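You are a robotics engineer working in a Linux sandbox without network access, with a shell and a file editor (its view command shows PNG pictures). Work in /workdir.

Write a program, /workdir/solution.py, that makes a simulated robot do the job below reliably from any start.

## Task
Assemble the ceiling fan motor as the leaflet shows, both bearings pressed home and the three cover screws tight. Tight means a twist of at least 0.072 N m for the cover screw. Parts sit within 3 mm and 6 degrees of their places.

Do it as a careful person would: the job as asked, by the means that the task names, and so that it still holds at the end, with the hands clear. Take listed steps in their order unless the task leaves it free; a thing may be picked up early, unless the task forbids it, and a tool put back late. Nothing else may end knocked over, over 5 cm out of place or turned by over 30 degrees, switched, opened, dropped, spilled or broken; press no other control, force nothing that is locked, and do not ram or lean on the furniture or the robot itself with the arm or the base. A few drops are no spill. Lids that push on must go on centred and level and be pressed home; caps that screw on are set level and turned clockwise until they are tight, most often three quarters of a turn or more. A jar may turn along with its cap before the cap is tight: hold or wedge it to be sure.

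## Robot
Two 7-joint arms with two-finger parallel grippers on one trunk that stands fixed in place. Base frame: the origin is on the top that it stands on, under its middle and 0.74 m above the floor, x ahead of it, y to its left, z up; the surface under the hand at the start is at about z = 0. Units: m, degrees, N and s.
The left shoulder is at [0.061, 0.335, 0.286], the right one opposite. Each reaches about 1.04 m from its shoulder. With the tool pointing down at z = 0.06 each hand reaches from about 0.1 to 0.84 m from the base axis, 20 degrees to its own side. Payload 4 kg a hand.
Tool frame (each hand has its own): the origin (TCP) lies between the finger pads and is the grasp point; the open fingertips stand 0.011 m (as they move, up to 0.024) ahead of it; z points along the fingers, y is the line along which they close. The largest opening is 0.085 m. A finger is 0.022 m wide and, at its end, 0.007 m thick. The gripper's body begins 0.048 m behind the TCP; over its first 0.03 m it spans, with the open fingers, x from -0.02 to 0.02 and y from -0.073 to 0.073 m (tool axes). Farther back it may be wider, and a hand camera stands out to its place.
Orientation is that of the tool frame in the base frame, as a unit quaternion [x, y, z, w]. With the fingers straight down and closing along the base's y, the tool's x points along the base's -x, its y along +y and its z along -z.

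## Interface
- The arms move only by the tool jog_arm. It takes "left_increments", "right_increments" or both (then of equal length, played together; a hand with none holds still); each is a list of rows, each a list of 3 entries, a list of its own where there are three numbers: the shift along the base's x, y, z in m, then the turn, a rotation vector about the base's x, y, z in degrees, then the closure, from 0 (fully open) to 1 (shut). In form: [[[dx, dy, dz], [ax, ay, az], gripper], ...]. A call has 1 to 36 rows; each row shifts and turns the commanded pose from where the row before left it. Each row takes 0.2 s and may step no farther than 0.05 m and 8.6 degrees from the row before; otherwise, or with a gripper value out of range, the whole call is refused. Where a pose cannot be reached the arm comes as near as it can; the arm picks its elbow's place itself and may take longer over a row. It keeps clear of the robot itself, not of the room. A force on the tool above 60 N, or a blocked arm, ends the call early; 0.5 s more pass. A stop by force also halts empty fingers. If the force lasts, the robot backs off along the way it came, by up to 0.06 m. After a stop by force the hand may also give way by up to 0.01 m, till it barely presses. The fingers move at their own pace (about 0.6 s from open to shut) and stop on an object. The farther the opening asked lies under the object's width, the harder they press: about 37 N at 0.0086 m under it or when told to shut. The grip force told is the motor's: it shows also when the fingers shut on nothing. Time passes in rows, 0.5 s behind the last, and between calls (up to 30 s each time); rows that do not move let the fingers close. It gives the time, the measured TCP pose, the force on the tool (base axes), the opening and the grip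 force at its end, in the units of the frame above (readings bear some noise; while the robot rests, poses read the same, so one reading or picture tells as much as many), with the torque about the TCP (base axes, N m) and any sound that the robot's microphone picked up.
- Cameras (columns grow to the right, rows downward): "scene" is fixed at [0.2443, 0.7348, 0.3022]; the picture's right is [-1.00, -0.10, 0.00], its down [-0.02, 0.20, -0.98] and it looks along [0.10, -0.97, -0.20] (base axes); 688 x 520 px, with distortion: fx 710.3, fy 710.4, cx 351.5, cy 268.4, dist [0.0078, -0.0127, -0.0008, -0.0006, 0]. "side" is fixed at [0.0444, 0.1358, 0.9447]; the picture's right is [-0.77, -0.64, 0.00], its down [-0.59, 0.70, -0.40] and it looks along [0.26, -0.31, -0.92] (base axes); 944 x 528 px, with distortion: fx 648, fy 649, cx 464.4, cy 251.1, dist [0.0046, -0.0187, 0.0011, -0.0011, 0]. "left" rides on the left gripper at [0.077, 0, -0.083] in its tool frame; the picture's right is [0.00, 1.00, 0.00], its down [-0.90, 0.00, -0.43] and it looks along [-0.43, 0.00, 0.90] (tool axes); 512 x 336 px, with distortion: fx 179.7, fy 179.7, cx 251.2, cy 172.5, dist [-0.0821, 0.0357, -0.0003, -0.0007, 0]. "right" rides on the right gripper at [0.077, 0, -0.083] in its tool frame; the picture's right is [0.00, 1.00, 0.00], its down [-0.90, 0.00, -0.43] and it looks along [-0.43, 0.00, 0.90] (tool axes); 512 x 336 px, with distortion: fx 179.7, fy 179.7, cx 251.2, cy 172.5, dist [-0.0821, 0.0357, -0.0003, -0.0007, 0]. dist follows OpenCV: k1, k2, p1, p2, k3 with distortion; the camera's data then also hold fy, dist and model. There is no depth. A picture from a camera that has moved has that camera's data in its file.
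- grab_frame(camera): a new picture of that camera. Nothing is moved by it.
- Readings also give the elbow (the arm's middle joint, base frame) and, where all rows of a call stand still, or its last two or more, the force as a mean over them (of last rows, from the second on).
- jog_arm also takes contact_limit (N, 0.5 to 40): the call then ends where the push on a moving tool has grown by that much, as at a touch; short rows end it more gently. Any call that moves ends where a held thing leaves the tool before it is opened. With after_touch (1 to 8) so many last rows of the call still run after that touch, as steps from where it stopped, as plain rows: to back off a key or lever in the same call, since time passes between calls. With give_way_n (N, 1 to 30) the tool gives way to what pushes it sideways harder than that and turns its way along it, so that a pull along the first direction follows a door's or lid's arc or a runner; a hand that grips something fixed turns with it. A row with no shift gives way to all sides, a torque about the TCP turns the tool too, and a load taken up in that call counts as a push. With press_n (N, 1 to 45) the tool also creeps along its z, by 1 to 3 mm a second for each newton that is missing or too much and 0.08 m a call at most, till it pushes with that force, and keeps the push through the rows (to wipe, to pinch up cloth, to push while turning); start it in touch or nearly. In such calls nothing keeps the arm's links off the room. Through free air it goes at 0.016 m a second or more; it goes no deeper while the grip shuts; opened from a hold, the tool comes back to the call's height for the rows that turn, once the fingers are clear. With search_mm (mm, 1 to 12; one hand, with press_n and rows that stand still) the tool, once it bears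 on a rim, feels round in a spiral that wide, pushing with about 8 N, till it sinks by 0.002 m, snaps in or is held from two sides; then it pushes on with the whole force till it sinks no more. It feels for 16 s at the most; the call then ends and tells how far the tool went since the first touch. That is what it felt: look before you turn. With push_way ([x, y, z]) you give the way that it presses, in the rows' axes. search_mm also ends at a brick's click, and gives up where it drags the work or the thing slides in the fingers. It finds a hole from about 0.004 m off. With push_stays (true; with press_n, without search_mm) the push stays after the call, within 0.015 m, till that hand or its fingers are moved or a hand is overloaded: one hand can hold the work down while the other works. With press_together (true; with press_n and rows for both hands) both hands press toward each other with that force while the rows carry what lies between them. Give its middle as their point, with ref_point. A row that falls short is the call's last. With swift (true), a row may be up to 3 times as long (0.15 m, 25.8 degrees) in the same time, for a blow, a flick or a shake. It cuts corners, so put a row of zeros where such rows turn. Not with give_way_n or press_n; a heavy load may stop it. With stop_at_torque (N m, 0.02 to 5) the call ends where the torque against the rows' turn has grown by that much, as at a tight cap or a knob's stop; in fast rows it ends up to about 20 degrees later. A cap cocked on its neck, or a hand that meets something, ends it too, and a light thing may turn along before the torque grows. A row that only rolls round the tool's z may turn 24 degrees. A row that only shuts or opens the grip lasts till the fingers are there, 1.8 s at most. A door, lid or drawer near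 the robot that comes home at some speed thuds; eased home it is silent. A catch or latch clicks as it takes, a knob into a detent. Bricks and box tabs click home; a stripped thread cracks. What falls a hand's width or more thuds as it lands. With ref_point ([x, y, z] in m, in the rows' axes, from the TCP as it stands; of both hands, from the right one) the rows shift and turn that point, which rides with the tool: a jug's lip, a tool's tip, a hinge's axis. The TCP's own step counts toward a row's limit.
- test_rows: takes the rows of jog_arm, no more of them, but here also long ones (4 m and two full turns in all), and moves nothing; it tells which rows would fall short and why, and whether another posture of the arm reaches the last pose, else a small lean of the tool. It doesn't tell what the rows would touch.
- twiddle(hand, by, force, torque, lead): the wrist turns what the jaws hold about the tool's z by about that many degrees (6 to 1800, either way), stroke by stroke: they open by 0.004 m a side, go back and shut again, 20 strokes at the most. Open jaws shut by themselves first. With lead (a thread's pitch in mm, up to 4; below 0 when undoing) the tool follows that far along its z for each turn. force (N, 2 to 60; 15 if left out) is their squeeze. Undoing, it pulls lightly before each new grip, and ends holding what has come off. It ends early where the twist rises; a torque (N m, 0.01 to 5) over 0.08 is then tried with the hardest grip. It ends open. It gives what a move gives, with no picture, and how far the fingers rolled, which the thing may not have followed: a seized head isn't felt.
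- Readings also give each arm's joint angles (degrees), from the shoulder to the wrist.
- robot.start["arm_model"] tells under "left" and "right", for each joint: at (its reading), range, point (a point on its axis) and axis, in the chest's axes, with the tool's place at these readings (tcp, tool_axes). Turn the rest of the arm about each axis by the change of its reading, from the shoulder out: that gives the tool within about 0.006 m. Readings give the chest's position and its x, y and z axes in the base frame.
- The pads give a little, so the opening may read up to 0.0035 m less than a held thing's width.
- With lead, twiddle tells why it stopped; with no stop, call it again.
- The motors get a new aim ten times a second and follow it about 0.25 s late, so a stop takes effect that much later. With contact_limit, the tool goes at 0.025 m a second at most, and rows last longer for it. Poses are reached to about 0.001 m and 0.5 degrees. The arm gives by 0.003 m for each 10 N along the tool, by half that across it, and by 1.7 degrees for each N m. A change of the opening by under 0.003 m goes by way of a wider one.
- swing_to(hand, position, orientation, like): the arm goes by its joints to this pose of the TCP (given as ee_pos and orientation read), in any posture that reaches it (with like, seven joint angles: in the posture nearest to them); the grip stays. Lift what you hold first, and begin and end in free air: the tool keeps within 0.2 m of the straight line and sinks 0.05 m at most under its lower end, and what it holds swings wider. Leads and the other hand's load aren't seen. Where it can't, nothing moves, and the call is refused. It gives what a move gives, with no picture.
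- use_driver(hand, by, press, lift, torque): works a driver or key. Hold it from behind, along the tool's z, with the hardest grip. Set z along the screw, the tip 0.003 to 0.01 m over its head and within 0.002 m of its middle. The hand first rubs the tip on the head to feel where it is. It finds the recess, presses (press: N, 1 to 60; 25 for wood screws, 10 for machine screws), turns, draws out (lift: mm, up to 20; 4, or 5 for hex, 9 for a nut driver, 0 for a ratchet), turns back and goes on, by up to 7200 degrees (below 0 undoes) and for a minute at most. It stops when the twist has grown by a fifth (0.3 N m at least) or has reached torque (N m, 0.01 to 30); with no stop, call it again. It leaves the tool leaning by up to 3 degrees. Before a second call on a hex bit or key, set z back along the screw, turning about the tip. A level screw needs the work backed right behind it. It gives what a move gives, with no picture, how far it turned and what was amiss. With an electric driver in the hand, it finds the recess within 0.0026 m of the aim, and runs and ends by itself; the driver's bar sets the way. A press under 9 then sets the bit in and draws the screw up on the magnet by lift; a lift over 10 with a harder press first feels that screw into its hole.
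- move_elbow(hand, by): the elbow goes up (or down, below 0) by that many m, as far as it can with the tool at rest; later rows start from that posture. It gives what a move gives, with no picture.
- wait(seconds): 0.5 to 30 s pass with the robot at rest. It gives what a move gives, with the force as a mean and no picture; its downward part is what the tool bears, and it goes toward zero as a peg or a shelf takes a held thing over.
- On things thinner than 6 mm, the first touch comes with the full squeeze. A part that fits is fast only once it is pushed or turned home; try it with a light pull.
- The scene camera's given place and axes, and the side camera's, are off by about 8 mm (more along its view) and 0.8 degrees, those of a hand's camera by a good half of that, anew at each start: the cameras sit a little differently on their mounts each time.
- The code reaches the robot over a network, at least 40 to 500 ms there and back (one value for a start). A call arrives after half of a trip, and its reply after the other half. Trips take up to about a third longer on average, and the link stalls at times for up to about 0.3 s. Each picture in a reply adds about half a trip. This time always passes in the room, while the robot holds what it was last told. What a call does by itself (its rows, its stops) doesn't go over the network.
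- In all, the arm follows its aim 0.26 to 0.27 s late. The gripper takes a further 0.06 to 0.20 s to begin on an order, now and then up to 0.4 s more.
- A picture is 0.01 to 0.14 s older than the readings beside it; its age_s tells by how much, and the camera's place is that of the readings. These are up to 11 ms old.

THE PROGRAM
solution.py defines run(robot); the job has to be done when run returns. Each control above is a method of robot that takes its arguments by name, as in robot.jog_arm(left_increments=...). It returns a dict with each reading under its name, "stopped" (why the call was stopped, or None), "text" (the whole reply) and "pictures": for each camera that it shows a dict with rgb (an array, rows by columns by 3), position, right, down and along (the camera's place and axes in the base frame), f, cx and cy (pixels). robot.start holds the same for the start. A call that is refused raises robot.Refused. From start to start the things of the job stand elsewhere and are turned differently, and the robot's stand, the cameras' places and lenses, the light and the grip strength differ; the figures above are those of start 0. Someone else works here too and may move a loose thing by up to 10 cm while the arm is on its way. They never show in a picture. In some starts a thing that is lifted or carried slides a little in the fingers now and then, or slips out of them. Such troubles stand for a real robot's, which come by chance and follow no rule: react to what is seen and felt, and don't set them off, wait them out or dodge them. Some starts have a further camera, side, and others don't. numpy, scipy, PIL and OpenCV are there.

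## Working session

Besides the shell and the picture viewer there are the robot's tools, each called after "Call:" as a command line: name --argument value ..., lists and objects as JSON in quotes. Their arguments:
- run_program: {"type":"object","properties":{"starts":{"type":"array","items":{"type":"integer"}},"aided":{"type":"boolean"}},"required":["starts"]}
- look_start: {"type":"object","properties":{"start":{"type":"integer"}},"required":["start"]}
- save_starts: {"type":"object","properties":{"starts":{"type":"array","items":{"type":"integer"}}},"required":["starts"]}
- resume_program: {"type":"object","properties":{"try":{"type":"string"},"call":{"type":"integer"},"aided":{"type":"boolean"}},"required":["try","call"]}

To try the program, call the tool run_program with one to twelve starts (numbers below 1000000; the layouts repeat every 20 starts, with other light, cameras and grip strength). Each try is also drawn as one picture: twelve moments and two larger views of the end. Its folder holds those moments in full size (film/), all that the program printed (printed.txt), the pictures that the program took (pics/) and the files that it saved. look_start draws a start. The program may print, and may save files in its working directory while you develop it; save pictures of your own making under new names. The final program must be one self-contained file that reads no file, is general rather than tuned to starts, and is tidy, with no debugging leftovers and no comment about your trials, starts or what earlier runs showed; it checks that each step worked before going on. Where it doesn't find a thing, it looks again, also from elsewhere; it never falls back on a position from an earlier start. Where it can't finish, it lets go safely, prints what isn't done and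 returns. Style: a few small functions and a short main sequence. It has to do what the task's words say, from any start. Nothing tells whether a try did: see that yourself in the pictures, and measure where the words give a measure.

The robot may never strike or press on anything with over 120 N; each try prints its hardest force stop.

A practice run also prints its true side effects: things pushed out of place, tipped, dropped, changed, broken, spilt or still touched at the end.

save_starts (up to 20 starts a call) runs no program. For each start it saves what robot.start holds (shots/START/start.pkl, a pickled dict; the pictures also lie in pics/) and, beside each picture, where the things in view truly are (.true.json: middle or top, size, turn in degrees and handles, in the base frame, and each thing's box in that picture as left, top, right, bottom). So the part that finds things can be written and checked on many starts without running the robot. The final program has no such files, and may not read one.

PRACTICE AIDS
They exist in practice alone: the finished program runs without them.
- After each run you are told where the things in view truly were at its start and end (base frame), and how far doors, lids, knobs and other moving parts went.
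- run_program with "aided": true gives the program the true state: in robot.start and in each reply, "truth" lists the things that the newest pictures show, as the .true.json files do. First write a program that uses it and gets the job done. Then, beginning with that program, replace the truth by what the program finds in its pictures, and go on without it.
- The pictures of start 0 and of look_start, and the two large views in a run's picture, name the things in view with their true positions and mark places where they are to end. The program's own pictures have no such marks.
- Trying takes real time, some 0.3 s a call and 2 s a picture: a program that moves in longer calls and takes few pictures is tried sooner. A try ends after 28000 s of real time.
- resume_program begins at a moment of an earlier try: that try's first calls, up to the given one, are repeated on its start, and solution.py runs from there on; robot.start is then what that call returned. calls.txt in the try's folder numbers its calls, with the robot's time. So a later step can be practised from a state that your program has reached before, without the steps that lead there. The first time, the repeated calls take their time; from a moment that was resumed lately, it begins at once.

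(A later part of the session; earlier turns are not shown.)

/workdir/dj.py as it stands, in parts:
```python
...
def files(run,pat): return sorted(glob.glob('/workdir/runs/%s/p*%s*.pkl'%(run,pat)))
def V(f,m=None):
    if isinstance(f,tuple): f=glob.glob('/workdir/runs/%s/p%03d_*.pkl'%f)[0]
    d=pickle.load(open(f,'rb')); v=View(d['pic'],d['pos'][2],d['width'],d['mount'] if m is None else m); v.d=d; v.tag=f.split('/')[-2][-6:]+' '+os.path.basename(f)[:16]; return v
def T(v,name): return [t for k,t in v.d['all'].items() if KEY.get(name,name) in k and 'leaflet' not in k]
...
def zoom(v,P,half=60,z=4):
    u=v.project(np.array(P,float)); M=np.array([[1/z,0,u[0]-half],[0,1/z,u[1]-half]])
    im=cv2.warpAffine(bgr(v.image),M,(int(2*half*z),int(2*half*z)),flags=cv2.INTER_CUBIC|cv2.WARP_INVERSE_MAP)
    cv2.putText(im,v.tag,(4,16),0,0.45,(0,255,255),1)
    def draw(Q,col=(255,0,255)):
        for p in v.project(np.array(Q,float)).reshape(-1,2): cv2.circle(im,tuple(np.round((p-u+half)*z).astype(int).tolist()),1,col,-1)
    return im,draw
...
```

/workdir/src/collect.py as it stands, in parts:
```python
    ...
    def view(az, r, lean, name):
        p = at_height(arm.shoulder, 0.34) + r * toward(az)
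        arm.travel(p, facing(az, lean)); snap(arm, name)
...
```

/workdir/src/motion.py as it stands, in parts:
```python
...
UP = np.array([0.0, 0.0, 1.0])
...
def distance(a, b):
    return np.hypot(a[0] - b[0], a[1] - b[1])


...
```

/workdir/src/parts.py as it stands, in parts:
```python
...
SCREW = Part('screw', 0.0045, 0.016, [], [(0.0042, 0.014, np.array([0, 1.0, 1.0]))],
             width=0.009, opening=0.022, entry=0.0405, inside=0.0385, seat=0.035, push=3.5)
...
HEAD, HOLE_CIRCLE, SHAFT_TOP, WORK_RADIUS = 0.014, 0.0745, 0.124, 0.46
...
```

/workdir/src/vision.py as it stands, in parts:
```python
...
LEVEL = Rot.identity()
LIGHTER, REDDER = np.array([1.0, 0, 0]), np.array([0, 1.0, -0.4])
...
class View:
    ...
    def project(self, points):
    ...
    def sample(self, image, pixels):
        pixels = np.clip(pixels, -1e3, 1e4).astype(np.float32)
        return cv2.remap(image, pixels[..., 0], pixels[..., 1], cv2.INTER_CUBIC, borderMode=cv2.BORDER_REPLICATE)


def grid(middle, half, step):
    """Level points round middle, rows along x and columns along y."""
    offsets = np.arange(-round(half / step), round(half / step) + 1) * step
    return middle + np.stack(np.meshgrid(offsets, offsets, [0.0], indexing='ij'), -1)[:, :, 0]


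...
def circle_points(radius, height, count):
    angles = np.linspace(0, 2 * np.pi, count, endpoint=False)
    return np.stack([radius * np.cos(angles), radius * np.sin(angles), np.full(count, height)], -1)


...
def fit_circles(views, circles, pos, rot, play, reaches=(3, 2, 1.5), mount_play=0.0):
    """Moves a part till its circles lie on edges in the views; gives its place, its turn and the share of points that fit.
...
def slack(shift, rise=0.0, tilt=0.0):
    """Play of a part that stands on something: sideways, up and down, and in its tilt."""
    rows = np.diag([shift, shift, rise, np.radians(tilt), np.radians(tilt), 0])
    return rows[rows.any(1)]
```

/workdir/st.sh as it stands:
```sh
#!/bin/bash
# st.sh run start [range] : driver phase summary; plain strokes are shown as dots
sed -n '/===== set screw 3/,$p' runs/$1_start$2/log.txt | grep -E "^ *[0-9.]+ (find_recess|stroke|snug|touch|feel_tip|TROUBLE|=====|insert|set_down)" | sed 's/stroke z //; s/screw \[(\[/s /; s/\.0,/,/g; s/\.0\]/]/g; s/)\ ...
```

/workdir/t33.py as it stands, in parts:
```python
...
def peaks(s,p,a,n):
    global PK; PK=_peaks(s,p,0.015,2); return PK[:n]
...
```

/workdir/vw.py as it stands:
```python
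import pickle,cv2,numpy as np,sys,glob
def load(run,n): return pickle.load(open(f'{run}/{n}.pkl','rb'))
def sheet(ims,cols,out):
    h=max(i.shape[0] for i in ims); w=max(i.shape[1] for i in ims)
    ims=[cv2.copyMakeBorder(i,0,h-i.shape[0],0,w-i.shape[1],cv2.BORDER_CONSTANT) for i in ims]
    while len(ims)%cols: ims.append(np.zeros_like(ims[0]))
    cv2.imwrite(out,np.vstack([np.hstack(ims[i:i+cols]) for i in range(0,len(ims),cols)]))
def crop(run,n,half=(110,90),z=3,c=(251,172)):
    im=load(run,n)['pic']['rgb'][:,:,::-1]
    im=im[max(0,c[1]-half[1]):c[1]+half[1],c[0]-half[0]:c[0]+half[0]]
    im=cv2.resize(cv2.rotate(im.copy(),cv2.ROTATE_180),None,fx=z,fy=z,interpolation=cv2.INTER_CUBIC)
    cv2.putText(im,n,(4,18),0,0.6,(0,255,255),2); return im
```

```bash
cd /workdir && cat src/screws.py src/stray.py
```

```text
FLANGE_TOP = 0.0429
DEEPEST_RECESS, TIGHT_RECESS, LOOSE_RECESS = 0.0435, 0.0458, 0.0496
PROBES = np.vstack([np.zeros((2, 3)), circle_points(0.0018, 0, 6)[[0, 2, 4, 1, 3, 5]]])
STROKE_START, TIGHT_TWIST = 135, 0.12


def hole_at(cell, number, z):
    """One of the three screw holes; the first faces away from the screw block."""
    return at_height(cell.centre, z) + HOLE_CIRCLE * toward(cell.holes + 120 * number)


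def find_screw(cell, view, slot):
    """The foot of the screw that stands in that slot of the block."""
    paleness, head = spot_near(view, 'warmth', cell.in_kit(BLOCK_AWAY, slot, BLOCK_TOP - SLOT_DEPTH + HEAD), 0.002)
    if paleness < 0.04:
        raise Trouble('the screw is not to be seen in the block')
    cell.guesses[SCREW] = fit_circles([view], SCREW.circles, head - UP * HEAD, LEVEL, slack(0.001), (2, 1.5, 1.5))[0]
    return cell.guesses[SCREW]


def pinch_screw(cell, foot, hand, along):
    """Takes a standing screw by its head, which comes to lie that far along the fingertips, and draws it out."""
    goal, back = foot + UP * HEAD - hand.apply([along, 0, 0.0216]), -hand.apply(UP)
    cell.opening = SCREW.opening
    cell.move(goal + 0.025 * back, hand)
    close_on(cell, SCREW, goal, hand, back)
    cell.hold(SCREW, foot, LEVEL)
    cell.held = cell.held[0] * [1, 0, 1], cell.held[1]
    if cell.rise(0.014) or cell.move(cell.pos + 0.1 * back, step=0.02) or not cell.holds(SCREW):
        raise Trouble('the screw did not come up')


def check_screw(cell, number):
    """Seen from straight above, a screw that stands in its hole covers it with its pale head."""
    over_hole = hole_at(cell, number, LOOSE_RECESS)
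    paleness, head = spot_near(cell.look_at(over_hole, 0.1, aside=UNDER_CAMERA), 'warmth', over_hole, 0.0025, 0.006)
    if paleness < 0.085 or distance(head, over_hole) > 0.0045:
        raise Trouble('the screw does not stand in its hole')


def set_screw(cell, number):
    """The hand leans off the driver and then off the dome; at the first hole, which may lie close to the shoulder, it leans in."""
    if cell.before:
        recover_screw(cell, number)
    views = kit_views(cell)
    foot = find_screw(cell, views[-1], SLOTS[number])
    lean, along, swivel = (-15, 0.001, 0) if number else (-4, 0.006, 180)
    hand, cell.before = facing(cell.kit + 90, lean), views
    cell.move(foot - hand.apply([along, 0, 0.165]), hand)
    pinch_screw(cell, foot, hand, along)
    upright = carry(cell, SCREW, hole_at(cell, number, SCREW.seat), [cell.holes + 120 * number + swivel - cell.kit - 90])
    insert(cell, SCREW, hole_at(cell, number, 0), upright)
    cell.rise(0.03)
    check_screw(cell, number)
    cell.before = None


def note_tip(cell, tip):
    """Notes the held driver's tip in the tool frame; its axis runs from there through the TCP."""
    cell.held = tip, tipped_to(tip) * FLIP


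def take_driver(cell):
    """Grips the driver upright over its hole and draws it out."""
    hand = facing(cell.kit)
    cell.opening = DRIVER.opening
    cell.travel(cell.in_kit(BLOCK_AWAY, 0.0, 0.22), facing(cell.kit + cell.variation / 2))
    cell.holder = fit_holder(cell.look(), [cell.in_kit(BLOCK_AWAY, slot, BLOCK_TOP) for slot in SLOTS])
    foot = at_height(cell.holder, DRIVER.seat)
    goal = foot + UP * (DRIVER.pinch + fingertip(DRIVER.width))
    cell.move(goal + UP * 0.07, hand)
    close_on(cell, DRIVER, goal, hand)
    cell.hold(DRIVER, foot, LEVEL)
    note_tip(cell, cell.held[0])
    if cell.rise(0.075):
        raise Trouble('the screwdriver did not come up')


def touch(cell, level):
    """Sinks the driver onto a surface of that height; notes and gives how much farther ahead its tip is than thought."""
    if not cell.sink(cell.foot[2] - level + 0.025, 3, 0.002) or not cell.holds(DRIVER):
        raise Trouble('the screwdriver touches nothing')
    farther = cell.foot[2] - level - 0.0003
    note_tip(cell, cell.held[0] + UP * farther)
    return farther


def feel_tip(cell):
    """Measures where the held driver's tip is: how far ahead by a touch on the block, the rest from a picture."""
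    carry(cell, DRIVER, cell.holder + 0.018 * toward(cell.kit + 90) + 0.003 * toward(cell.kit), [cell.kit], 'block')
    touch(cell, BLOCK_TOP)
    cell.rise(0.012)
    note_tip(cell, fit_tip(cell.look(), cell.held[0][2]))


def put_driver_back(cell):
    feel_tip(cell)
    cell.move(cell.pos + at_height(cell.holder - cell.foot, 0), step=0.006)
    insert(cell, DRIVER, cell.holder, turn('z', cell.kit))
    cell.fingers(DRIVER.opening)
    cell.rise(0.07)
    cell.remember(DRIVER, cell.holder)


def roll(cell, degrees, count, **options):
    """Turns the driver clockwise in count rows, giving way to the side force on its tip."""
    about_x, about_y, _ = cell.reading[cell.side + '_ft_torque']
    shift = 0.004 * np.array([-about_y, about_x, 0])
    return cell.play([[(shift / count).tolist(), [0, 0, -degrees / count], 1]] * count, **options)


def stroke(cell, recess):
    """Winds the wrist back, sets the bit in and turns it by three quarters, unless it misses or the twist rises.

    Gives where the tip and the hand were on the way, and whether the twist rose.
    """
    azimuth = cell.azimuth(recess)
    headings = azimuth + np.linspace(wrap(heading_of(cell.rot) - azimuth), STROKE_START, 4)[1:]
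    cell.play(cell.rows([pose[1:] for pose in upright_poses(cell.held, recess + UP * 0.007 - cell.bias, headings)], 0.006, 8.4))
    cell.aim(recess + UP * 0.005)
    cell.sink(0.012, 3)
    track, rose = [(cell.foot, cell.rot)], None
    for leeway in (0.0035, 0.0015, 0.0015):
        if rose or not DEEPEST_RECESS < cell.foot[2] < recess[2] + leeway:
            break
        rose = roll(cell, 90, 11, press_n=4, stop_at_torque=0.09)
        track.append((cell.foot, cell.rot))
    return track, rose


def snug(cell):
    """Turns on in small steps; tells whether the twist came up to tight and stayed there."""
    twists = [0.0]
    for _ in range(8):
        roll(cell, 4, 2, press_n=10)
        twists.append(cell.reading[cell.side + '_ft_torque'][2])
        if min(twists[-2:]) > TIGHT_TWIST:
            return True
    return False


def recentre(cell, track):
    """Over a whole stroke the supposed tip circles round the recess by as much as it is off; gives the recess."""
    middle = np.mean([foot for foot, _ in track], 0)
    if len(track) == 4:
        note_tip(cell, cell.held[0] + np.mean([rot.inv().apply(at_height(middle - foot, 0)) for foot, rot in track], 0))
    return middle


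def slid_by(cell, number, recess):
    """How far the driver has slid ahead in the fingers, by a touch on the cover beside the screw."""
    cell.rise(0.006)
    cell.move(cell.pos + 0.012 * toward(cell.holes + 120 * number + 90) + at_height(recess - cell.foot, 0), step=0.006)
    farther = touch(cell, FLANGE_TOP)
    cell.rise(0.017)
    return farther


def find_recess(cell, number):
    """Looks past the held driver at a screw's head, for the motor gives a little in its nest under the bit."""
    guess = hole_at(cell, number, LOOSE_RECESS)
    carry(cell, DRIVER, guess)
    cell.move(cell.pos - cell.rot.apply([0.025, 0, 0]))
    paleness, head = spot_near(cell.look(), 'warmth', guess, 0.0025)
    if paleness < 0.04:
        raise Trouble('the head of the screw does not show')
    cell.holes += wrap(bearing_of(head - cell.centre) - cell.holes, 120)
    return head


def tighten(cell, number):
    """Drives a screw stroke by stroke; where a stroke takes it no deeper, the bit is set in just beside."""
    if not cell.holds(DRIVER):
        view_motor(cell, UPPER.circles, UPPER.seat, 0.075)
        take_driver(cell)
        feel_tip(cell)
    recess, misses = find_recess(cell, number), 0
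    for _ in range(50):
        if not cell.holds(DRIVER) or cell.held[0][2] > 0.15 or np.hypot(*cell.held[0][:2]) > 0.007:
            raise Trouble('the screwdriver has slid in the fingers')
        track, rose = stroke(cell, recess + PROBES[misses])
        depth = cell.foot[2]
        if rose and FLANGE_TOP - 0.0005 < depth < TIGHT_RECESS and snug(cell):
            return cell.rise(0.035)
        cell.rise(0.007 + max(recess[2] - depth, 0))
        slid = 0
        if depth < DEEPEST_RECESS or misses % 4 == 0 and not (len(track) == 4 and -0.0017 < depth - recess[2] < -0.0002):
            slid = slid_by(cell, number, recess)
            recess[2] += max(-slid, 0)
        if depth - slid < DEEPEST_RECESS:
            raise Trouble('the bit has slipped off the screw')
        if len(track) > 1 and depth - slid < recess[2] - 0.0002:
            recess, misses = at_height(recentre(cell, track), depth - slid), 0
        elif abs(slid) < 0.001:
            misses += 1
        if misses == len(PROBES):
            break
    raise Trouble('the bit does not turn the screw')


def return_driver(cell):
    if cell.holds(DRIVER):
        put_driver_back(cell)
    views = [cell.look_at(at_height(cell.holder, 0.12), 0.1, swivel, -10) for swivel in (-45, 45)]
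    if not sightings(views, DRIVER, at_height(cell.holder, DRIVER.seat), 0.012, 0.002, 1):
        raise Trouble('the screwdriver does not stand in its hole')


WIDE_OPENING, LOW_LEAN = 0.03, 60
LOW_PINCH = np.array([-0.0079, 0, 0.0212])
LYING = turn('y', -78)


def kit_views(cell):
    """Three views that together show the motor, the table round it and, last, the screw block."""
    cell.opening, views = SCREW.opening, []
    for along, across, swivel in ((0.06, -0.02, -90), (-0.03, 0.13, 90), (BLOCK_AWAY, 0.02, 90)):
        cell.travel(cell.in_kit(along, across, 0.21), facing(cell.kit + swivel))
        views.append(cell.look())
    return views


def outline_kit(cell, number):
    """Notes the motor, the block and the other screws closely enough to put a finger beside them."""
    cell.motor_is((0.1, 0.022), (0.085, 0.042), (0.066, 0.047), (0.06, 0.052), (0.052, 0.058), (0.022, 0.078), (0.01, SHAFT_TOP))
    cell.obstacles['block'] = [[*cell.in_kit(BLOCK_AWAY + along, across)[:2], 0.01, BLOCK_TOP]
                               for along in (-0.008, 0, 0.008) for across in np.linspace(-0.052, 0.052, 14)]
    others = [hole_at(cell, n, 0) if n < number else cell.in_kit(BLOCK_AWAY, SLOTS[n]) for n in {0, 1, 2} - {number}]
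    cell.obstacles['screws'] = [[*other[:2], SCREW.radius, 0.05] for other in others]


def find_stray(cell):
    """The ground under the screw: where the kit looks changed since it was taken, or else at its slot."""
    points, slot = grid(cell.in_kit(0, 0.05), 0.27, 0.001), at_height(cell.guesses[SCREW], BLOCK_TOP)
    for x, y, radius, top in cell.obstacles['motor'] + cell.obstacles['block']:
        points[..., 2] = np.maximum(points[..., 2], top * (np.hypot(points[..., 0] - x, points[..., 1] - y) < radius))
    ignored = [(at_height(screw, 0.047), 0.007) for screw in (slot, *cell.obstacles['screws'])] + [(slot + UP * 0.013, 0.011)]
    ignored += [(at_height(cell.guesses[DRIVER], z), 0.02) for z in (0.09, 0.12, 0.15)]
    raised, change = points + UP * 0.004, 0.0
    for before, after in zip(cell.before, kit_views(cell)):
        change = change + changes(before, after, raised) * np.all([after.passes(raised, *ball) for ball in ignored], 0)
    near = (np.linalg.norm(points - cell.in_kit(0, 0.05), axis=-1) < 0.27) & ((points - cell.centre) @ toward(cell.kit) < 0.163)
    strength, ground = peaks(change * near, points, 0, 1)[0]
    return ground if strength > 0.35 else slot


def grab(cell, options):
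    """Closes on a stray screw with the fingertips on the ground beside it, and lifts it."""
    goal, hand = cell.choose(options, WIDE_OPENING, 0.03)
    if clearance(goal + UP * 0.008, hand, hand_balls(WIDE_OPENING), cell.posts()) < -0.004:
        raise Trouble('there is no room for the hand at the stray screw')
    cell.opening = WIDE_OPENING
    cell.travel(goal + UP * 0.03, hand)
    cell.aim(goal + UP * 0.008)
    cell.sink(0.02, 3)
    cell.rise(0.001)
    cell.fingers(0)
    if not 0.003 < cell.width < 0.018 or cell.move(cell.pos + UP * 0.03, step=0.004, contact_limit=5):
        raise Trouble('the fingers did not get the stray screw')


def lay_down(cell, spot, hand):
    goal = spot - hand.apply([0, 0, fingertip(0)])
    cell.travel(goal + UP * 0.04, hand)
    cell.sink(0.045, 3, 0.003)
    cell.rise(0.001)
    cell.release(WIDE_OPENING)
    cell.rise(0.04)


def low_grasp(head, heading):
    """The pose (pos, rot) that takes a lying screw by its head, the hand leaning low behind it."""
    hand = facing(heading, LOW_LEAN)
    return at_height(head, 0.0044) - hand.apply(LOW_PINCH), hand


def free_spot(cell):
    """A spot on the cleared side of the motor, far enough from the shoulder for the hand to lean low."""
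    spots = [cell.in_kit(along, across) for along in (0.03, 0.1, 0.17) for across in (0.2, 0.25, 0.3)]
    pos, hand = cell.choose([(100 * abs(distance(spot, cell.shoulder) - 0.58), *low_grasp(spot, cell.azimuth(spot))) for spot in spots])
    return at_height(pos + hand.apply(LOW_PINCH), 0)


def square_up(cell, spot):
    """The camera over spot, the hand in the arm's own plane: from here the wrist bends into a low lean without turning over."""
    hand = facing(cell.azimuth(spot))
    cell.travel(spot - hand.apply([*UNDER_CAMERA, 0.05]), hand)


def grab_anyhow(cell, ground):
    """Takes a screw that may stand or lie any way."""
    grab(cell, [(0.3 * cost + 500 * np.linalg.norm(offset), pos, hand) for offset in 3 * PECKS[:8]
                for cost, pos, hand in grasps(SCREW, ground + offset + UP * 0.003, LEVEL)])


def lay_out(cell):
    """Lays the screw in the hand on a free spot, pointing away from the shoulder; gives its head and its heading."""
    spot, heading = free_spot(cell), None
    way = cell.azimuth(spot)
    for _ in range(6):
        if heading is None:
            square_up(cell, spot)
            lay_down(cell, spot, facing(way, LOW_LEAN))
        else:
            lay_down(cell, spot, facing(way + np.clip(wrap(heading_of(cell.rot) - heading), -120, 120)))
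        square_up(cell, spot)
        head, heading = fit_lying(cell.look(), spot)
        if heading is None:
            grab_anyhow(cell, head)
        elif abs(wrap(heading - way)) > 15:
            grab(cell, [(flip / 20, head + UP * fingertip(0), facing(heading + flip)) for flip in (0, 180)])
        else:
            return head, heading
    raise Trouble('the stray screw does not lie well')


def recover_screw(cell, number):
    """Brings a screw that was lost back into its slot in the block."""
    outline_kit(cell, number)
    try:
        grab_anyhow(cell, find_stray(cell))
    except Trouble:
        cell.release(WIDE_OPENING)
        cell.rise(0.03)
        grab_anyhow(cell, at_height(cell.guesses[SCREW], BLOCK_TOP))
    head, heading = lay_out(cell)
    grab(cell, [(0, *low_grasp(head, heading))])
    lying = turn('z', heading) * LYING
    cell.hold(SCREW, cell.foot + cell.rot.apply(LOW_PINCH) - lying.apply(UP) * HEAD, lying)
    square_up(cell, head)
    insert(cell, SCREW, cell.guesses[SCREW], carry(cell, SCREW, cell.guesses[SCREW], over='block'))
    cell.move(cell.pos - 0.1 * cell.rot.apply(UP), step=0.02)
    cell.holes += view_cover(cell)
```

```bash
cd /workdir && cat src/dev.py | head -150; ./st.sh 032 57 1,90
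```

```text
import pickle, time, sys, functools, traceback
TRUTH = {}; LOG = open('log.txt', 'w', buffering=1); COUNT = [0]; CELL = [None]
np.set_printoptions(precision=4, suppress=True, linewidth=200)
def log(*a):
    print('%6.1f' % (CELL[0].reading['t'] if CELL[0] else 0), *a, file=LOG)
def say(*a):
    print(*a); log('>>>', *a)
def callers(n=3):
    out = []; f = sys._getframe(2)
    while f and len(out) < n:
        if not f.f_code.co_name.startswith(('<', '_', 'spy')): out.append(f.f_code.co_name)
        f = f.f_back
    return out
def note(r):
    ts = r.get('truth') or []
    if any(t['name'] == 'cover screw' for t in ts):
        for k in [k for k in TRUTH if k.startswith('cover screw')]: del TRUTH[k]
    for i, t in enumerate(ts): TRUTH[t['name'] + (str(i) if t['name'] == 'cover screw' else '')] = t
KEY = {'small black bearing': 'black bear', 'rotor ring': 'rotor', 'stator': 'wound', 'large red bearing': 'red bear', 'upper cover': 'upper', 'dust seal': 'seal', 'lower cover': 'lower', 'screw': 'cover screw', 'screwdriver': 'screwdr'}
def true(name):
    return [t for k, t in TRUTH.items() if KEY.get(name, name) in k and 'leaflet' not in k]
def versus(part, pos, rot):
    ts = true(part.name)
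    if not ts: return ''
    mid = pos + rot.apply(UP) * part.height / 2
    t = min(ts, key=lambda t: np.linalg.norm(mid - t['centre']))
    return 'err %s tilt %.1f/%s' % (np.round(1000 * (mid - t['centre']), 1), tilt_of(rot), t['tilt'])
class Spy:
    def __init__(self, robot): self._r = robot; self.calls = 0
    def __getattr__(self, name):
        f = getattr(self._r, name)
        if name in ('start', 'Refused'): return f
        def spy(**k):
            r = f(**k); self.calls += 1; c = CELL[0]
            if name != 'test_rows': note(r)
            if name in ('wait', 'grab_frame') and r.get('heard'): log('#%d' % self.calls, name, "[0, 0, 0] {'heard': '%s'}" % r['heard'])
            if name == 'grab_frame':
                COUNT[0] += 1; tag = 'p%03d_%s' % (COUNT[0], '_'.join(n for n in callers(5) if n not in ('look', 'look_at'))[:40])
                pickle.dump({'pic': r['pictures'][k['camera']], 'pos': c.pos, 'quat': c.rot.as_quat(), 'width': c.width, 'all': dict(TRUTH), 'mount': c.mount.copy(), 'held': c.held, 'centre': c.centre, 'kit': c.kit}, open(tag + '.pkl', 'wb'))
                log('#%d' % self.calls, tag)
            elif name not in ('test_rows', 'wait') and (r.get('stopped') or r.get('heard') or set(k) & {'press_n', 'by'}):
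                log('#%d' % self.calls, '/'.join(callers(4)[1:]), ' '.join('%s=%s' % (a[:6], b) for a, b in k.items() if 'incr' not in a and a not in ('push_way', 'hand')), r['right_ee_pos'], 'F', r['right_contact_force'], 'T', r['right_ft_torque'], 'w', r['right_grip_width'], (r.get('stopped') or '').split(';')[0].replace('the force on the tool changed by as much as was asked', 'touch').replace(' (right hand)', '').replace('stopped in ', '')[:170],
                    {a: b for a, b in r.items() if not a.startswith(('left', 'right', 'chest', 'stopped')) and a not in ('t', 'text', 'pictures', 'truth')})
            return r
        return spy
def traced(owner, name, show):
    f = owner[name] if isinstance(owner, dict) else getattr(owner, name)
    def spy(*a, **k):
        try: r = f(*a, **k)
        except Trouble as e:
            log(name, 'TROUBLE', e, 'w', CELL[0].width)
            raise
        log(name, show(r, *a, **k)); return r
    if isinstance(owner, dict): owner[name] = spy
    else: setattr(owner, name, spy)
G = globals()
traced(G, 'fit_circles', lambda r, v, c, p, *a, **k: '%s shift %s tilt %.1f q %.2f' % (callers(1), np.round(1000 * (r[0] - p), 1), tilt_of(r[1]), r[2]))
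traced(G, 'find', lambda r, c, part: '%s %s %s' % (part.name, r[0], versus(part, *r)))
traced(G, 'look_in_hand', lambda r, c, part: '%s held %s %s w %.4f %s' % (part.name, np.round(1000 * c.held[0], 1), np.round(c.held[1].apply(UP), 3), c.width, versus(part, c.foot, c.rot * c.held[1])))
traced(G, 'pick', lambda r, c, part, *a, **k: '%s hand roll %d tilt %d' % (part.name, wrap(heading_of(c.rot) - c.azimuth(c.pos)), tilt_of(c.rot)))
traced(G, 'insert', lambda r, c, part, t, u: part.name)
traced(G, 'press', lambda r, *a, **k: 'excess %.4f' % r)
traced(G, 'view_motor', lambda r, c, *a, **k: '%s %s yaws %s' % (c.centre, versus(LOWER, c.centre, LEVEL), [t['yaw'] for t in true('lower') + true('upper')]))
traced(G, 'view_shaft', lambda r, c: 'shaft off %s holes %.1f true %s' % (np.round(1000 * (r - at_height(c.centre, SHAFT_TOP)), 1), c.holes, [t['yaw'] for t in true('lower')]))
traced(G, 'hole_angle', lambda r, *a: '%.2f off %.2f' % (r, wrap(r - (CELL[0].holes or 0), 120)))
traced(G, 'calibrate', lambda r, c: '%s mount %s %s' % (versus(LOWER, c.centre, LEVEL), np.round(1000 * c.mount[:3], 1), np.round(np.degrees(c.mount[3:]), 2)))
traced(Cell, 'aim', lambda r, c, p: 'miss %s' % np.round(1000 * (c.foot - p), 1))
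_sink = Cell.sink
def sink(c, *a, **k):
    r = _sink(c, *a, **k)
    if c.held: log('   sunk: foot', c.foot, 'F', c.reading['right_contact_force'], 'T', c.reading['right_ft_torque'])
    return r
Cell.sink = sink
traced(G, 'find_screw', lambda r, c, v, s: '%s %s' % (r, versus(SCREW, r, LEVEL)))
traced(G, 'pinch_screw', lambda r, c, *a: 'held %s w %.4f' % (np.round(1000 * c.held[0], 1), c.width))
def nearest_screw(p):
    return [(t['centre'], t['tilt']) for t in sorted(true('screw'), key=lambda t: distance(t['centre'], p))[:1]]
traced(G, 'check_screw', lambda r, c, n: '%s %s' % (versus(SCREW, hole_at(c, n, SCREW.seat), LEVEL), nearest_screw(hole_at(c, n, 0))))
traced(G, 'spot_near', lambda r, v, k, m, *a: '%s %.3f %s' % (callers(1), r[0], np.round(1000 * (r[1] - m)[:2], 1)))
def kit_xy(c, p):
    d = np.subtract(p, c.centre)
    return [int(1000 * d @ toward(c.kit)), int(1000 * d @ toward(c.kit + 90)), int(1000 * p[2])]
def screws(c): return [(kit_xy(c, t['centre']), t['tilt']) for t in true('screw')]
def in_hand(c):
    if not c.robot.start.get('truth'): return ''
    note(c.robot.grab_frame(camera='right'))
    return [(np.round(1000 * c.rot.inv().apply(t['centre'] - c.pos - c.bias), 1), t['tilt']) for t in sorted(true('screw'), key=lambda t: np.linalg.norm(t['centre'] - c.pos))[:1]]
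traced(G, 'find_stray', lambda r, c: '%s %s' % (kit_xy(c, r), screws(c)))
traced(G, 'grab', lambda r, c, o: 'w %.4f roll %d tilt %d %s' % (c.width, wrap(heading_of(c.rot) - c.azimuth(c.pos)), tilt_of(c.rot), in_hand(c)))
traced(G, 'lay_down', lambda r, c, s, h: 'heading %d tilt %d' % (heading_of(h), tilt_of(h)))
traced(G, 'fit_lying', lambda r, v, s: 'off %s heading %s true %s' % (np.round(1000 * (r[0] - s)[:2], 1), r[1], [(np.round(1000 * (np.array(p) - r[0] - 0.0059 * (r[1] is not None) * toward(r[1] or 0)), 1), t) for p, t in nearest_screw(r[0])]))
traced(G, 'square_up', lambda r, c, s: '%s' % np.round(c.reading['right_joint angles']))
traced(G, 'recover_screw', lambda r, c, n: 'done')
traced(G, 'fit_holder', lambda r, *a: '%s' % r)
traced(G, 'take_driver', lambda r, c: 'held %s w %.4f' % (np.round(1000 * c.held[0], 1), c.width))
traced(G, 'feel_tip', lambda r, c: 'held %s w %.4f true mid %s' % (np.round(1000 * c.held[0], 1), c.width, [np.round(1000 * c.rot.inv().apply(t['centre'] - c.pos - c.bias), 1) for t in true('screwdriver')]))
def peek(c):
    if not c.robot.start.get('truth'): return ''
    note(c.robot._r.grab_frame(camera='right')); c.robot.calls += 1
    d = true('screwdriver'); sc = sorted(true('screw'), key=lambda t: distance(t['centre'], c.foot))[:1]
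    return 'mid %s screw %s' % (d and np.round(1000 * c.rot.inv().apply(d[0]['centre'] - c.pos - c.bias), 1), [(np.round(1000 * (t['centre'] - at_height(c.foot, 0))).tolist(), t['yaw'], t['tilt']) for t in sc])
traced(G, 'stroke', lambda r, c, p: 'z %s off %s rose %d tip %s j7 %d %s' % (np.round([1000 * f[2] for f, _ in r[0]], 1), np.round(1000 * (np.mean([f for f, _ in r[0]], 0) - p)[:2], 1), bool(r[1]), np.round(1000 * c.held[0], 1), c.reading['right_joint angles'][6], peek(c)))
traced(G, 'snug', lambda r, c: '%s T %s %s' % (r, c.reading['right_ft_torque'], peek(c)))
traced(G, 'find_recess', lambda r, c, n: '%s holes %.1f %s' % (r, c.holes, [(np.round(1000 * (r - p)[:2], 1), t) for p, t in nearest_screw(r)]))
traced(G, 'touch', lambda r, c, l: '%.1f' % (1000 * r))
traced(G, 'close_on', lambda r, c, part, goal, *a: '%s miss %s w %.4f grip %s' % (part.name, np.round(1000 * (c.foot - goal), 1), c.width, c.reading['right_grip_force']))
traced(G, 'set_down', lambda r, c, part: part.name)
_init = Cell.__init__
def init(c, robot):
    _init(c, robot); CELL[0] = c
Cell.__init__ = init
_work, T0 = work, time.time()
def work(cell, step, part):
    name = [s[0] for s in STEPS if s[1] is step][0]
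    def logged(cell):
        try: step(cell)
        except Trouble as e:
            log('TROUBLE in', name, ':', e); print('[%s]' % name, end=' '); raise
    ok = _work(cell, logged, part)
    log('=====', name, ok, cell.sound, 'call', cell.robot.calls, 'real', round(time.time() - T0))
    state = {k: v for k, v in vars(cell).items() if k not in ('robot', 'reading', 'idle_arm', 'before')}
    for k in ('guesses', 'obstacles'): state[k] = {getattr(a, 'name', a): b for a, b in state[k].items()}
    pickle.dump(state, open('state%02d.pk' % [s[0] for s in STEPS].index(name), 'wb'))
    return ok

def restore(robot, path):
    cell = Cell.__new__(Cell); CELL[0] = cell
    cell.robot, cell.reading = robot, robot.start
    state = pickle.load(open(path, 'rb'))
    parts = {p.name: p for p in (LOWER, BLACK, RING, STATOR, RED, UPPER, SEAL, SCREW, DRIVER)}
    for k in ('guesses', 'obstacles'): state[k] = {parts.get(a, a): b for a, b in state[k].items()}
    cell.looks = 8; vars(cell).update(state)
    return cell
def show(c, tag, pic=True):
    r = c.reading
    if pic: note(c.robot._r.grab_frame(camera='right'))
    d = true('screwdriver'); sc = sorted(true('screw'), key=lambda t: distance(t['centre'], c.foot))[:1]
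    say('%5.1f %s foot' % (r['t'], tag), np.round(1000 * (c.foot - [*c.aimed[:2], 0]), 1), 'j7', r['right_joint angles'][6], 'F', r['right_contact_force'], 'T', r['right_ft_torque'],
        'mid', d and np.round(1000 * c.rot.inv().apply(d[0]['centre'] - c.pos - c.bias), 1), [(t['centre'][2], t['yaw'], t['tilt']) for t in sc], (r['stopped'] or '')[:60], r.get('heard') or '')
 702.3 ===== set screw 3 True None call 490 real 800
 746.6 touch -1.2
 749.4 feel_tip held [ -1. 0.4 128.8] w 0.0261 true mid [array([-0.6, 0.4, 51.7]
 757.8 find_recess [ 0.4721 -0.3485 0.0496] holes 224.9 [(array([-0.9, 0.5]), 0
 775.8 [48.9 48.7 48.5 48.5] off [ 0.9 -0.4] tip [ -1. 0.4 128.8] mid [-0.8 -0.2 51.3] s 0, 0, 42], -45, 0
47.7] 47.2] 46.5] 46.1] 45.4] 44.8] 44.3] 
 964.3 [44.6 44.4 44.2] off [ 0.5 -0.1] rose 1 tip [ -1.3 0.4 128.8] mid [-1.4 0.4 52. ] s -1, 0, 38], -155, 0
 968.0 snug True T [-0.01, 0.08, 0.16] mid [-1.5 0.7 52. ] s -1, 0, 38], -160, 0
 970.8 ===== tighten screw 1 True None call 631 real 1234
 976.5 find_recess [ 0.5964 -0.3144 0.0496] holes 225.4 [(array([0.4, 1.6]), 0
 997.0 [50. 49. 48.8 48.6] off [ 0.7 -0.5] tip [ -1.3 0.4 128.8] mid [-0.5 -0.2 51.4] s -0, -1, 42], -43, 0
48.2] 47.8] 47.4] 47. 46.6] 46.2] 45.8] 45.1] 44.7] 
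1238.4 [46. 44.2 44.6] off [0.2 0.3] rose 1 tip [ -2.9 -0.2 128.8] mid [-1.2 0.9 52.4] s -1, -1, 38], 139, 0
1243.2 snug True T [-0.02, -0.01, 0.2] mid [-1.3 0.3 52.1] s -1, -0, 38], 126, 0
1246.2 ===== tighten screw 2 True None call 772 real 1743
1252.4 find_recess [ 0.5097 -0.2339 0.0496] holes 223.9 [(array([ 3.7, -8.9]), 0
1273.0 [50.7 49.7 49.8 48. ] off [0.2 2.5] tip [ -2.9 -0.2 128.8] mid [-1. -0.1 51.8] s -3, 5, 43], -73, 0
43.3] 
1303.9 touch 5.9
1305.6 TROUBLE in tighten screw 3 : the bit has slipped off the screw
1319.4 touch -5.9
1322.2 feel_tip held [ -2. -1.6 128.8] w 0.0261 true mid [array([-2. , -0.5, 51.1]
1339.4 insert screwdriver
1389.1 touch -1.0
1391.8 feel_tip held [ 0. -0.1 130. ] w 0.0259 true mid [array([-0.3, 0.3, 52.7]
1397.5 find_recess [ 0.5079 -0.2333 0.0496] holes 224.5 [(array([ 2.9, -7.3]), 0
1417.4 [50. 49.3 50. 47.9] off [-0.8 0.8] tip [ 0. -0.1 130. ] mid [ 0.5 -0.5 52.9] s 1, 7, 43], 107, 0
47.1] 
1450.5 [51.7] off [0.5 0.1] tip [ 0.1 -1.3 130. ] mid [ 0.3 -0.4 52.7] s -0, 5, 43], 158, 0
1457.4 touch 0.0
1476.3 [48.8 47.2 43.5 42.8] off [-1.8 -0.6] tip [ 0.1 -1.3 130. ] mid [ 1. 0.2 52.8] s 4, 6, 43], 161, 0
1483.0 touch 0.1
1484.8 TROUBLE in tighten screw 3 : the bit has slipped off the screw
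1498.2 touch -0.4
1500.9 feel_tip held [ 0.5 -0.1 129.7] w 0.0259 true mid [array([-0.4, 0.5, 52.9]
1518.1 insert screwdriver
1568.0 touch -1.3
1570.8 feel_tip held [ -0.5 -0.1 129.7] w 0.0259 true mid [array([ 1.5, 0.2, 52.4]
1576.8 find_recess [ 0.5086 -0.2357 0.0496] holes 224.9 [(array([ 2.6, -9.7]), 0
1591.9 [51.4 51.1] off [0.4 0.7] tip [ -0.5 -0.1 129.7] mid [ 2.5 0.4 52.8] s -3, 8, 43], 161, 0
1598.3 touch 7.2
1607.0 [43.1] off [-0.3 0.8] tip [ -0.5 -0.1 136.9] mid [ 3. -0.3 52. ] s -3, 8, 43], 161, 0
1613.6 touch -3.1
1633.1 [46.2 45.5 46.2 45.7] off [0.6 1.5] tip [ -0.5 -0.1 133.8] mid [ 2.7 -0. 52.5] s -4, 7, 43], 161, 0
41.2] 
1664.8 touch -2.4
1677.3 [47.3] off [0.3 0.6] tip [ -1.1 -1.1 131.4] mid [ 1.6 -0.1 52.7] s 0, 7, 43], 161, 0
1683.9 touch 4.1
1685.6 TROUBLE in tighten screw 3 : the bit has slipped off the screw
1697.6 touch -6.0
1700.3 feel_tip held [ -2. -0.6 129.5] w 0.0255 true mid [array([ 1.1, -0.1, 52.3]
1716.1 insert screwdriver
1763.3 touch -1.5
1766.1 feel_tip held [ -0.5 -0.1 128.7] w 0.0257 true mid [array([ 1.7, 0.5, 51.6]
1771.9 find_recess [ 0.5072 -0.2246 0.0496] holes 223.7 [(array([0.2, 0.4]), 0
1788.9 [50. 49. 48.9 48.7] off [0.6 0. ] tip [ -0.5 -0.1 128.7] mid [ 2.7 0.4 51.4] s 0, 0, 42], -35, 0
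48.2] 47.4] 46.8] 46.3] 45.8] 44.9] 44.5] 
1972.8 [44.5 44.3] off [-0.1 -0.3] rose 1 tip [ -4.1 -0.1 128.6] mid [-0.1 -0.2 52. ] s -0, -0, 38], 146, 0
1977.6 snug True T [0.03, -0.04, 0.19] mid [-0.3 0.2 51.7] s -1, -1, 38], 134, 0
1980.5 ===== tighten screw 3 True None call 1182 real 2871
1988.4 touch 0.1
1991.2 feel_tip held [ -2. -0.6 128.7] w 0.0257 true mid [array([ 0. , 0.2, 51.4]
2008.8 insert screwdriver
2023.9 ===== put the screwdriver back True None call 1209 real 2910
2147.7 insert dust seal
2164.1 ===== fit the dust seal True snap call 1315 real 3116
```

```bash
cd /workdir && cat dj.py; ls runs/032_start57 | grep find_recess; grep "spot_near \['find_recess" runs/032_start*/log.txt | awk '{print $1, $2, $5,$6,$7,$8,$9}' | sed 's/runs.032_//; s/log.txt://' | column -c 200
```

```text
import sys,glob,pickle,os,time
for f in ('motion','vision','parts'): exec(open('/workdir/src/%s.py'%f).read())
from vw import sheet
np.set_printoptions(precision=4,suppress=True,linewidth=170)
KEY = {'small black bearing': 'black bear', 'rotor ring': 'rotor', 'stator': 'wound', 'large red bearing': 'red bear', 'upper cover': 'upper', 'dust seal': 'seal', 'lower cover': 'lower', 'screw': 'cover screw', 'screwdriver': 'screwdr'}
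def files(run,pat): return sorted(glob.glob('/workdir/runs/%s/p*%s*.pkl'%(run,pat)))
def V(f,m=None):
    if isinstance(f,tuple): f=glob.glob('/workdir/runs/%s/p%03d_*.pkl'%f)[0]
    d=pickle.load(open(f,'rb')); v=View(d['pic'],d['pos'][2],d['width'],d['mount'] if m is None else m); v.d=d; v.tag=f.split('/')[-2][-6:]+' '+os.path.basename(f)[:16]; return v
def T(v,name): return [t for k,t in v.d['all'].items() if KEY.get(name,name) in k and 'leaflet' not in k]
def bgr(a): return np.clip(a,0,255).astype(np.uint8)[...,::-1].copy()
def full(v):
    im=bgr(v.image); cv2.putText(im,v.tag,(4,16),0,0.5,(0,255,255),1); return im
def zoom(v,P,half=60,z=4):
    u=v.project(np.array(P,float)); M=np.array([[1/z,0,u[0]-half],[0,1/z,u[1]-half]])
    im=cv2.warpAffine(bgr(v.image),M,(int(2*half*z),int(2*half*z)),flags=cv2.INTER_CUBIC|cv2.WARP_INVERSE_MAP)
    cv2.putText(im,v.tag,(4,16),0,0.45,(0,255,255),1)
    def draw(Q,col=(255,0,255)):
        for p in v.project(np.array(Q,float)).reshape(-1,2): cv2.circle(im,tuple(np.round((p-u+half)*z).astype(int).tolist()),1,col,-1)
    return im,draw
def held(v):
    R=Rot.from_quat(v.d['quat']); return v.tool_pos+R.apply(v.d['held'][0]), R*v.d['held'][1]
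if __name__=='__main__':
    sheet([full(V((a.split(':')[0],int(n)))) for a in sys.argv[2:] for n in a.split(':')[1].split(',')],int(sys.argv[1]),'/workdir/v/a.png')
p063_find_recess_tighten_logged_work.pkl
p064_find_recess_tighten_logged_work.pkl
p065_find_recess_tighten_logged_work.pkl
p071_find_recess_tighten_logged_work.pkl
p077_find_recess_tighten_logged_work.pkl
p083_find_recess_tighten_logged_work.pklbash: column: command not found
```

```bash
cd /workdir && for s in 44 45 47 50 53 54 57 59 2 26 31 3; do grep -A1 "spot_near \['find_recess" runs/032_start$s/log.txt | grep -v "^--" | paste - - | sed "s/^/$s /; s/spot_near .'find_recess'.//; s/find_recess .* holes//; s/array//; s/  */ /g"; done
cat > t38.py <<'E'
from dj import *
ims=[]
for n in (63,64,65,71,77,83):
    v=V(('032_start57',n))
    c=v.d['centre']
    sc=min(T(v,'screw'),key=lambda t: distance(t['centre'],v.tool_pos))
    p=np.array(sc['centre']); p[2]=0.0496
    im,draw=zoom(v,p,50,4); draw(p+circle_points(0.0045,0,12)); ims.append(im)
sheet(ims,3,'v/a.png')
E
python t38.py
```

```text
44 878.7 0.162 [ 1.2 -0.8]	 878.7 180.0 [(([-0.1, 0.9]), 0)]
44 1118.0 0.141 [-0.2 1.3]	1118.0 180.3 [(([0.1, 1.6]), 0)]
44 1354.2 0.152 [ 2. -1.5]	1354.2 178.4 [(([0.1, 1.1]), 0)]
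45 815.9 0.152 [ 1.5 -1.5]	 815.9 181.4 [(([-0.3, -1.3]), 0)]
45 1042.5 0.158 [-1.7 -1.3]	1042.5 179.8 [(([-1.2, 0.7]), 0)]
45 1256.3 0.157 [ 0.5 -3. ]	1256.3 178.2 [(([-1.3, -1.1]), 0)]
47 740.6 0.153 [0.5 0.2]	 740.6 179.7 [(([-0.2, -0.9]), 0)]
47 942.0 0.120 [-3. 0.2]	 942.0 177.8 [(([-2.3, -0.7]), 0)]
47 1167.1 0.132 [-1.5 0.7]	1167.1 179.1 [(([ 0. , -0.5]), 0)]
50 752.0 0.186 [ 1. -2.]	 752.0 181.5 [(([ 1.7, -1.1]), 0)]
50 965.6 0.175 [-1.2 -1.3]	 965.6 180.2 [(([-0.1, 0. ]), 0)]
50 1165.8 0.161 [-0.5 -2.5]	1165.8 179.5 [(([ 0.8, -0.1]), 0)]
53 818.1 0.147 [ 0.5 -0.3]	 818.1 180.2 [(([ 1.1, -0.6]), 0)]
53 1036.2 0.152 [-3.5 -1.5]	1036.2 177.3 [(([ 1.1, -1.2]), 0)]
53 1292.1 0.157 [-2.7 -1.5]	1292.1 178.5 [(([ 0.6, -1.1]), 0)]
54 804.1 0.142 [ 0.7 -0.7]	 804.1 226.0 [(([-0.8, -0.8]), 0)]
54 1036.5 0.152 [-2.2 -1.5]	1036.5 224.5 [(([-2. , 0.4]), 0)]
54 1277.8 0.060 [ 0.8 -1.5]	1277.8 224.2 [(([ 0.1, -0.5]), 0)]
54 1540.5 0.117 [ 0.5 -0.8]	1540.5 223.9 [(([0.4, 0.5]), 0)]
57 757.8 0.105 [-0.2 0. ]	 757.8 224.9 [(([-0.9, 0.5]), 0)]
57 976.5 0.130 [-0.5 0.7]	 976.5 225.4 [(([0.4, 1.6]), 0)]
57 1252.4 0.109 [ 4.5 -10. ]	1252.4 223.9 [(([ 3.7, -8.9]), 0)]
57 1397.5 0.110 [ 1.5 -8.8]	1397.5 224.5 [(([ 2.9, -7.3]), 0)]
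57 1576.8 0.084 [ 2.2 -10.8]	1576.8 224.9 [(([ 2.6, -9.7]), 0)]
57 1771.9 0.119 [1.5 0.3]	1771.9 223.7 [(([0.2, 0.4]), 0)]
59 1119.3 0.138 [ 0.7 -0.5]	1119.3 180.4 [(([0.5, 0.1]), 0)]
59 1345.2 0.136 [-0.5 0.3]	1345.2 180.1 [(([-0.6, 1.5]), 0)]
59 1570.6 0.156 [ 4. -3.]	1570.6 176.3 [(([0.4, 0.2]), 0)]
2 713.4 0.125 [ 1.7 -1.2]	 713.4 180.9 [(([0.8, 0. ]), 0)]
2 930.2 0.121 [-3.5 0.2]	 930.2 178.6 [(([-2.7, 0.5]), 0)]
2 1169.5 0.112 [-0.2 -0.5]	1169.5 178.6 [(([0.1, 0.2]), 0)]
2 1326.4 0.145 [ 0.2 -0.2]	1326.4 178.3 [(([0.2, 0.4]), 0)]
26 912.5 0.129 [1. 1.]	 912.5 224.8 [(([0.2, 1.2]), 0)]
26 1182.4 0.144 [-1.8 -2.2]	1182.4 222.7 [(([-1.8, -0.2]), 0)]
26 1421.0 0.107 [ 1.8 -0.5]	1421.0 221.5 [(([1.5, 0.8]), 0)]
31 880.6 0.142 [1.2 0.8]	 880.6 179.3 [(([ 0.5, -1.9]), 0)]
31 1141.5 0.146 [-1.2 -0.5]	1141.5 178.2 [(([-1.1, -0.4]), 0)]
31 1382.5 0.137 [ 1.2 -1.8]	1382.5 176.7 [(([-0.8, -1.3]), 0)]
3 841.9 0.115 [-0.7 0.5]	 841.9 224.5 [(([-1.2, -0.7]), 0)]
3 1089.6 0.142 [-1.8 0.2]	1089.6 224.3 [(([-0.8, -0.1]), 0)]
3 1310.5 0.131 [ 0.8 -0.8]	1310.5 223.9 [(([-0.5, -1. ]), 0)]
```

View /workdir/v/a.png

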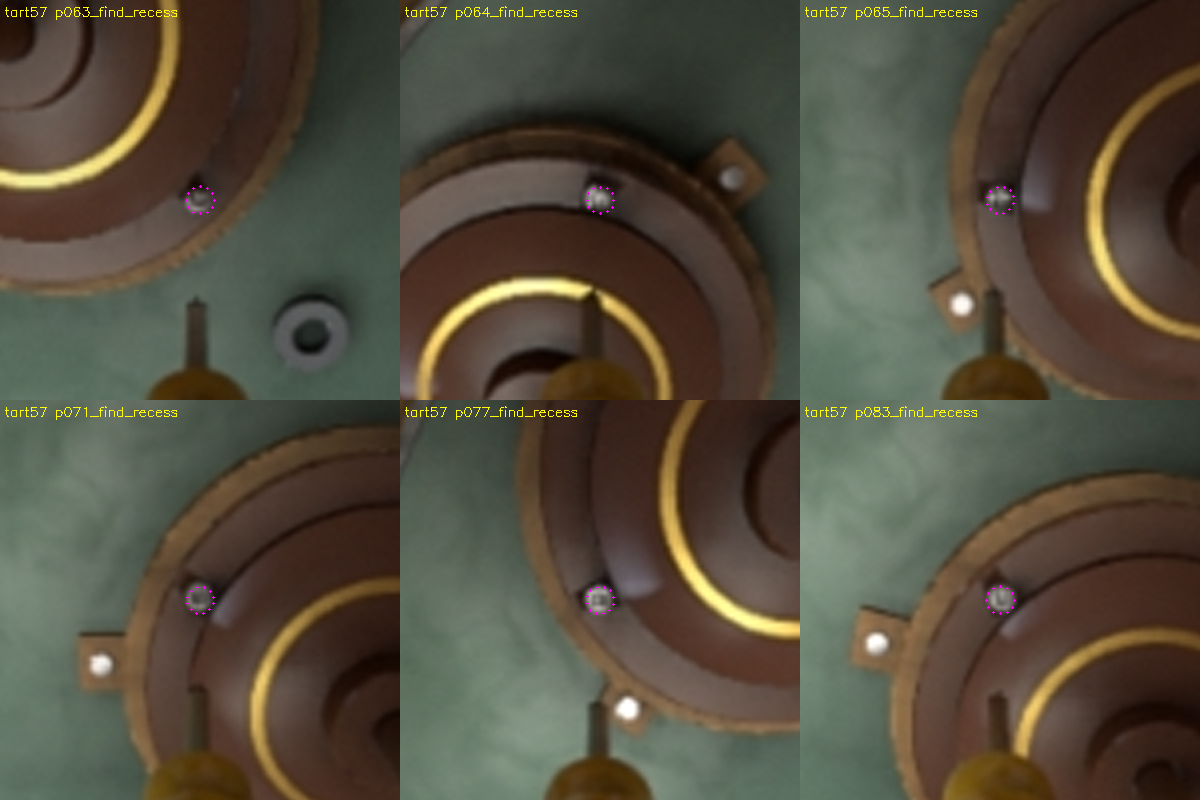

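```bash
cd /workdir && ls runs | sed 's/_start.*//' | sort | uniq -c | tail -14; for r in $(ls runs | sed 's/_start.*//' | sort -u | tail -14); do echo $r $(ls runs/${r}_*/p*find_recess* 2>/dev/null | wc -l) $(ls runs/${r}_*/p*check_screw* 2>/dev/null | wc -l); done
```

```text
      1 019
      1 020
      4 021
     12 022
     12 023
     12 024
      5 025
     12 026
     12 027
      1 028
      2 029
      3 030
     10 031
     12 032
019 0 0
020 0 0
021 0 0
022 0 33
023 0 33
024 0 0
025 0 0
026 0 16
027 0 6
028 0 0
029 0 0
030 0 0
031 0 24
032 41 36
```

```bash
cd /workdir && cat > t39.py <<'E'
from dj import *
def dip(view, kind, middle, size, sign=1):
    points = grid(middle, 0.02, 0.00025)
    image = sign*view.sample(view.classes[kind], view.project(points))
    return gaussian_filter(image, size / 0.00011) - gaussian_filter(image, size / 0.00025), points
res={}
ims=[]
for f in files('032_start*','find_recess'):
    v=V(f)
    sc=min(T(v,'screw'),key=lambda t: distance(t['centre'],v.tool_pos))
    p=np.array(sc['centre']); p[2]=0.0496
    w,pts=dip(v,'warmth',p,0.0025); l,_=dip(v,'light',p,0.0025,-1); g,_=dip(v,'greenness',p,0.0025,-1); g3,_=dip(v,'greenness',p,0.003,-1)
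    m=np.linalg.norm(pts-p,axis=-1)<0.013
    out=[]
    for name,sc_ in (('w',w),('l',l),('g',g),('g3',g3),('w+l',w+0.3*l),('g+l',g+0.2*l)):
        (s,q),(s2,q2)=peaks(sc_*m,pts,0.005,2)
        e=1000*(q-p)[:2]; res.setdefault(name,[]).append([*e,s,s2/s])
    s,q=peaks((g+0.2*l)*m,pts,0.005,1)[0]
    for name,ch in (('fit',SCREW.circles),('fitl',[(0.0042,0.014,-LIGHTER)]),('fitl45',[(0.0045,0.0135,-LIGHTER)])):
        q2,_,qu=fit_circles([v], ch, q - UP * HEAD, LEVEL, slack(0.001), (2, 1.5, 1.5))
        res.setdefault(name,[]).append([*(1000*(q2-p)[:2]),qu,0])
for k,r in res.items():
    r=np.array(r); d=np.hypot(r[:,0],r[:,1]); print(k,'err med %.2f p90 %.2f max %.2f'%(np.median(d),np.percentile(d,90),d.max()),'score min %.3f med %.3f'%(r[:,2].min(),np.median(r[:,2])),'second max %.2f'%r[:,3].max())
E
python t39.py
```

```text
w err med 1.25 p90 2.37 max 12.75 score min 0.060 med 0.141 second max 0.96
l err med 1.25 p90 2.30 max 12.90 score min 0.109 med 0.312 second max 0.92
g err med 1.46 p90 2.51 max 11.56 score min 0.068 med 0.122 second max 0.94
g3 err med 1.27 p90 2.55 max 11.40 score min 0.062 med 0.122 second max 0.97
w+l err med 1.12 p90 1.95 max 11.33 score min 0.075 med 0.231 second max 0.97
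g+l err med 1.25 p90 2.15 max 11.56 score min 0.059 med 0.185 second max 0.89
fit err med 1.33 p90 1.92 max 12.20 score min 0.000 med 0.298 second max 0.00
fitl err med 0.95 p90 1.49 max 11.25 score min 0.500 med 1.000 second max 0.00
fitl45 err med 0.96 p90 1.93 max 11.54 score min 0.438 med 0.844 second max 0.00
```

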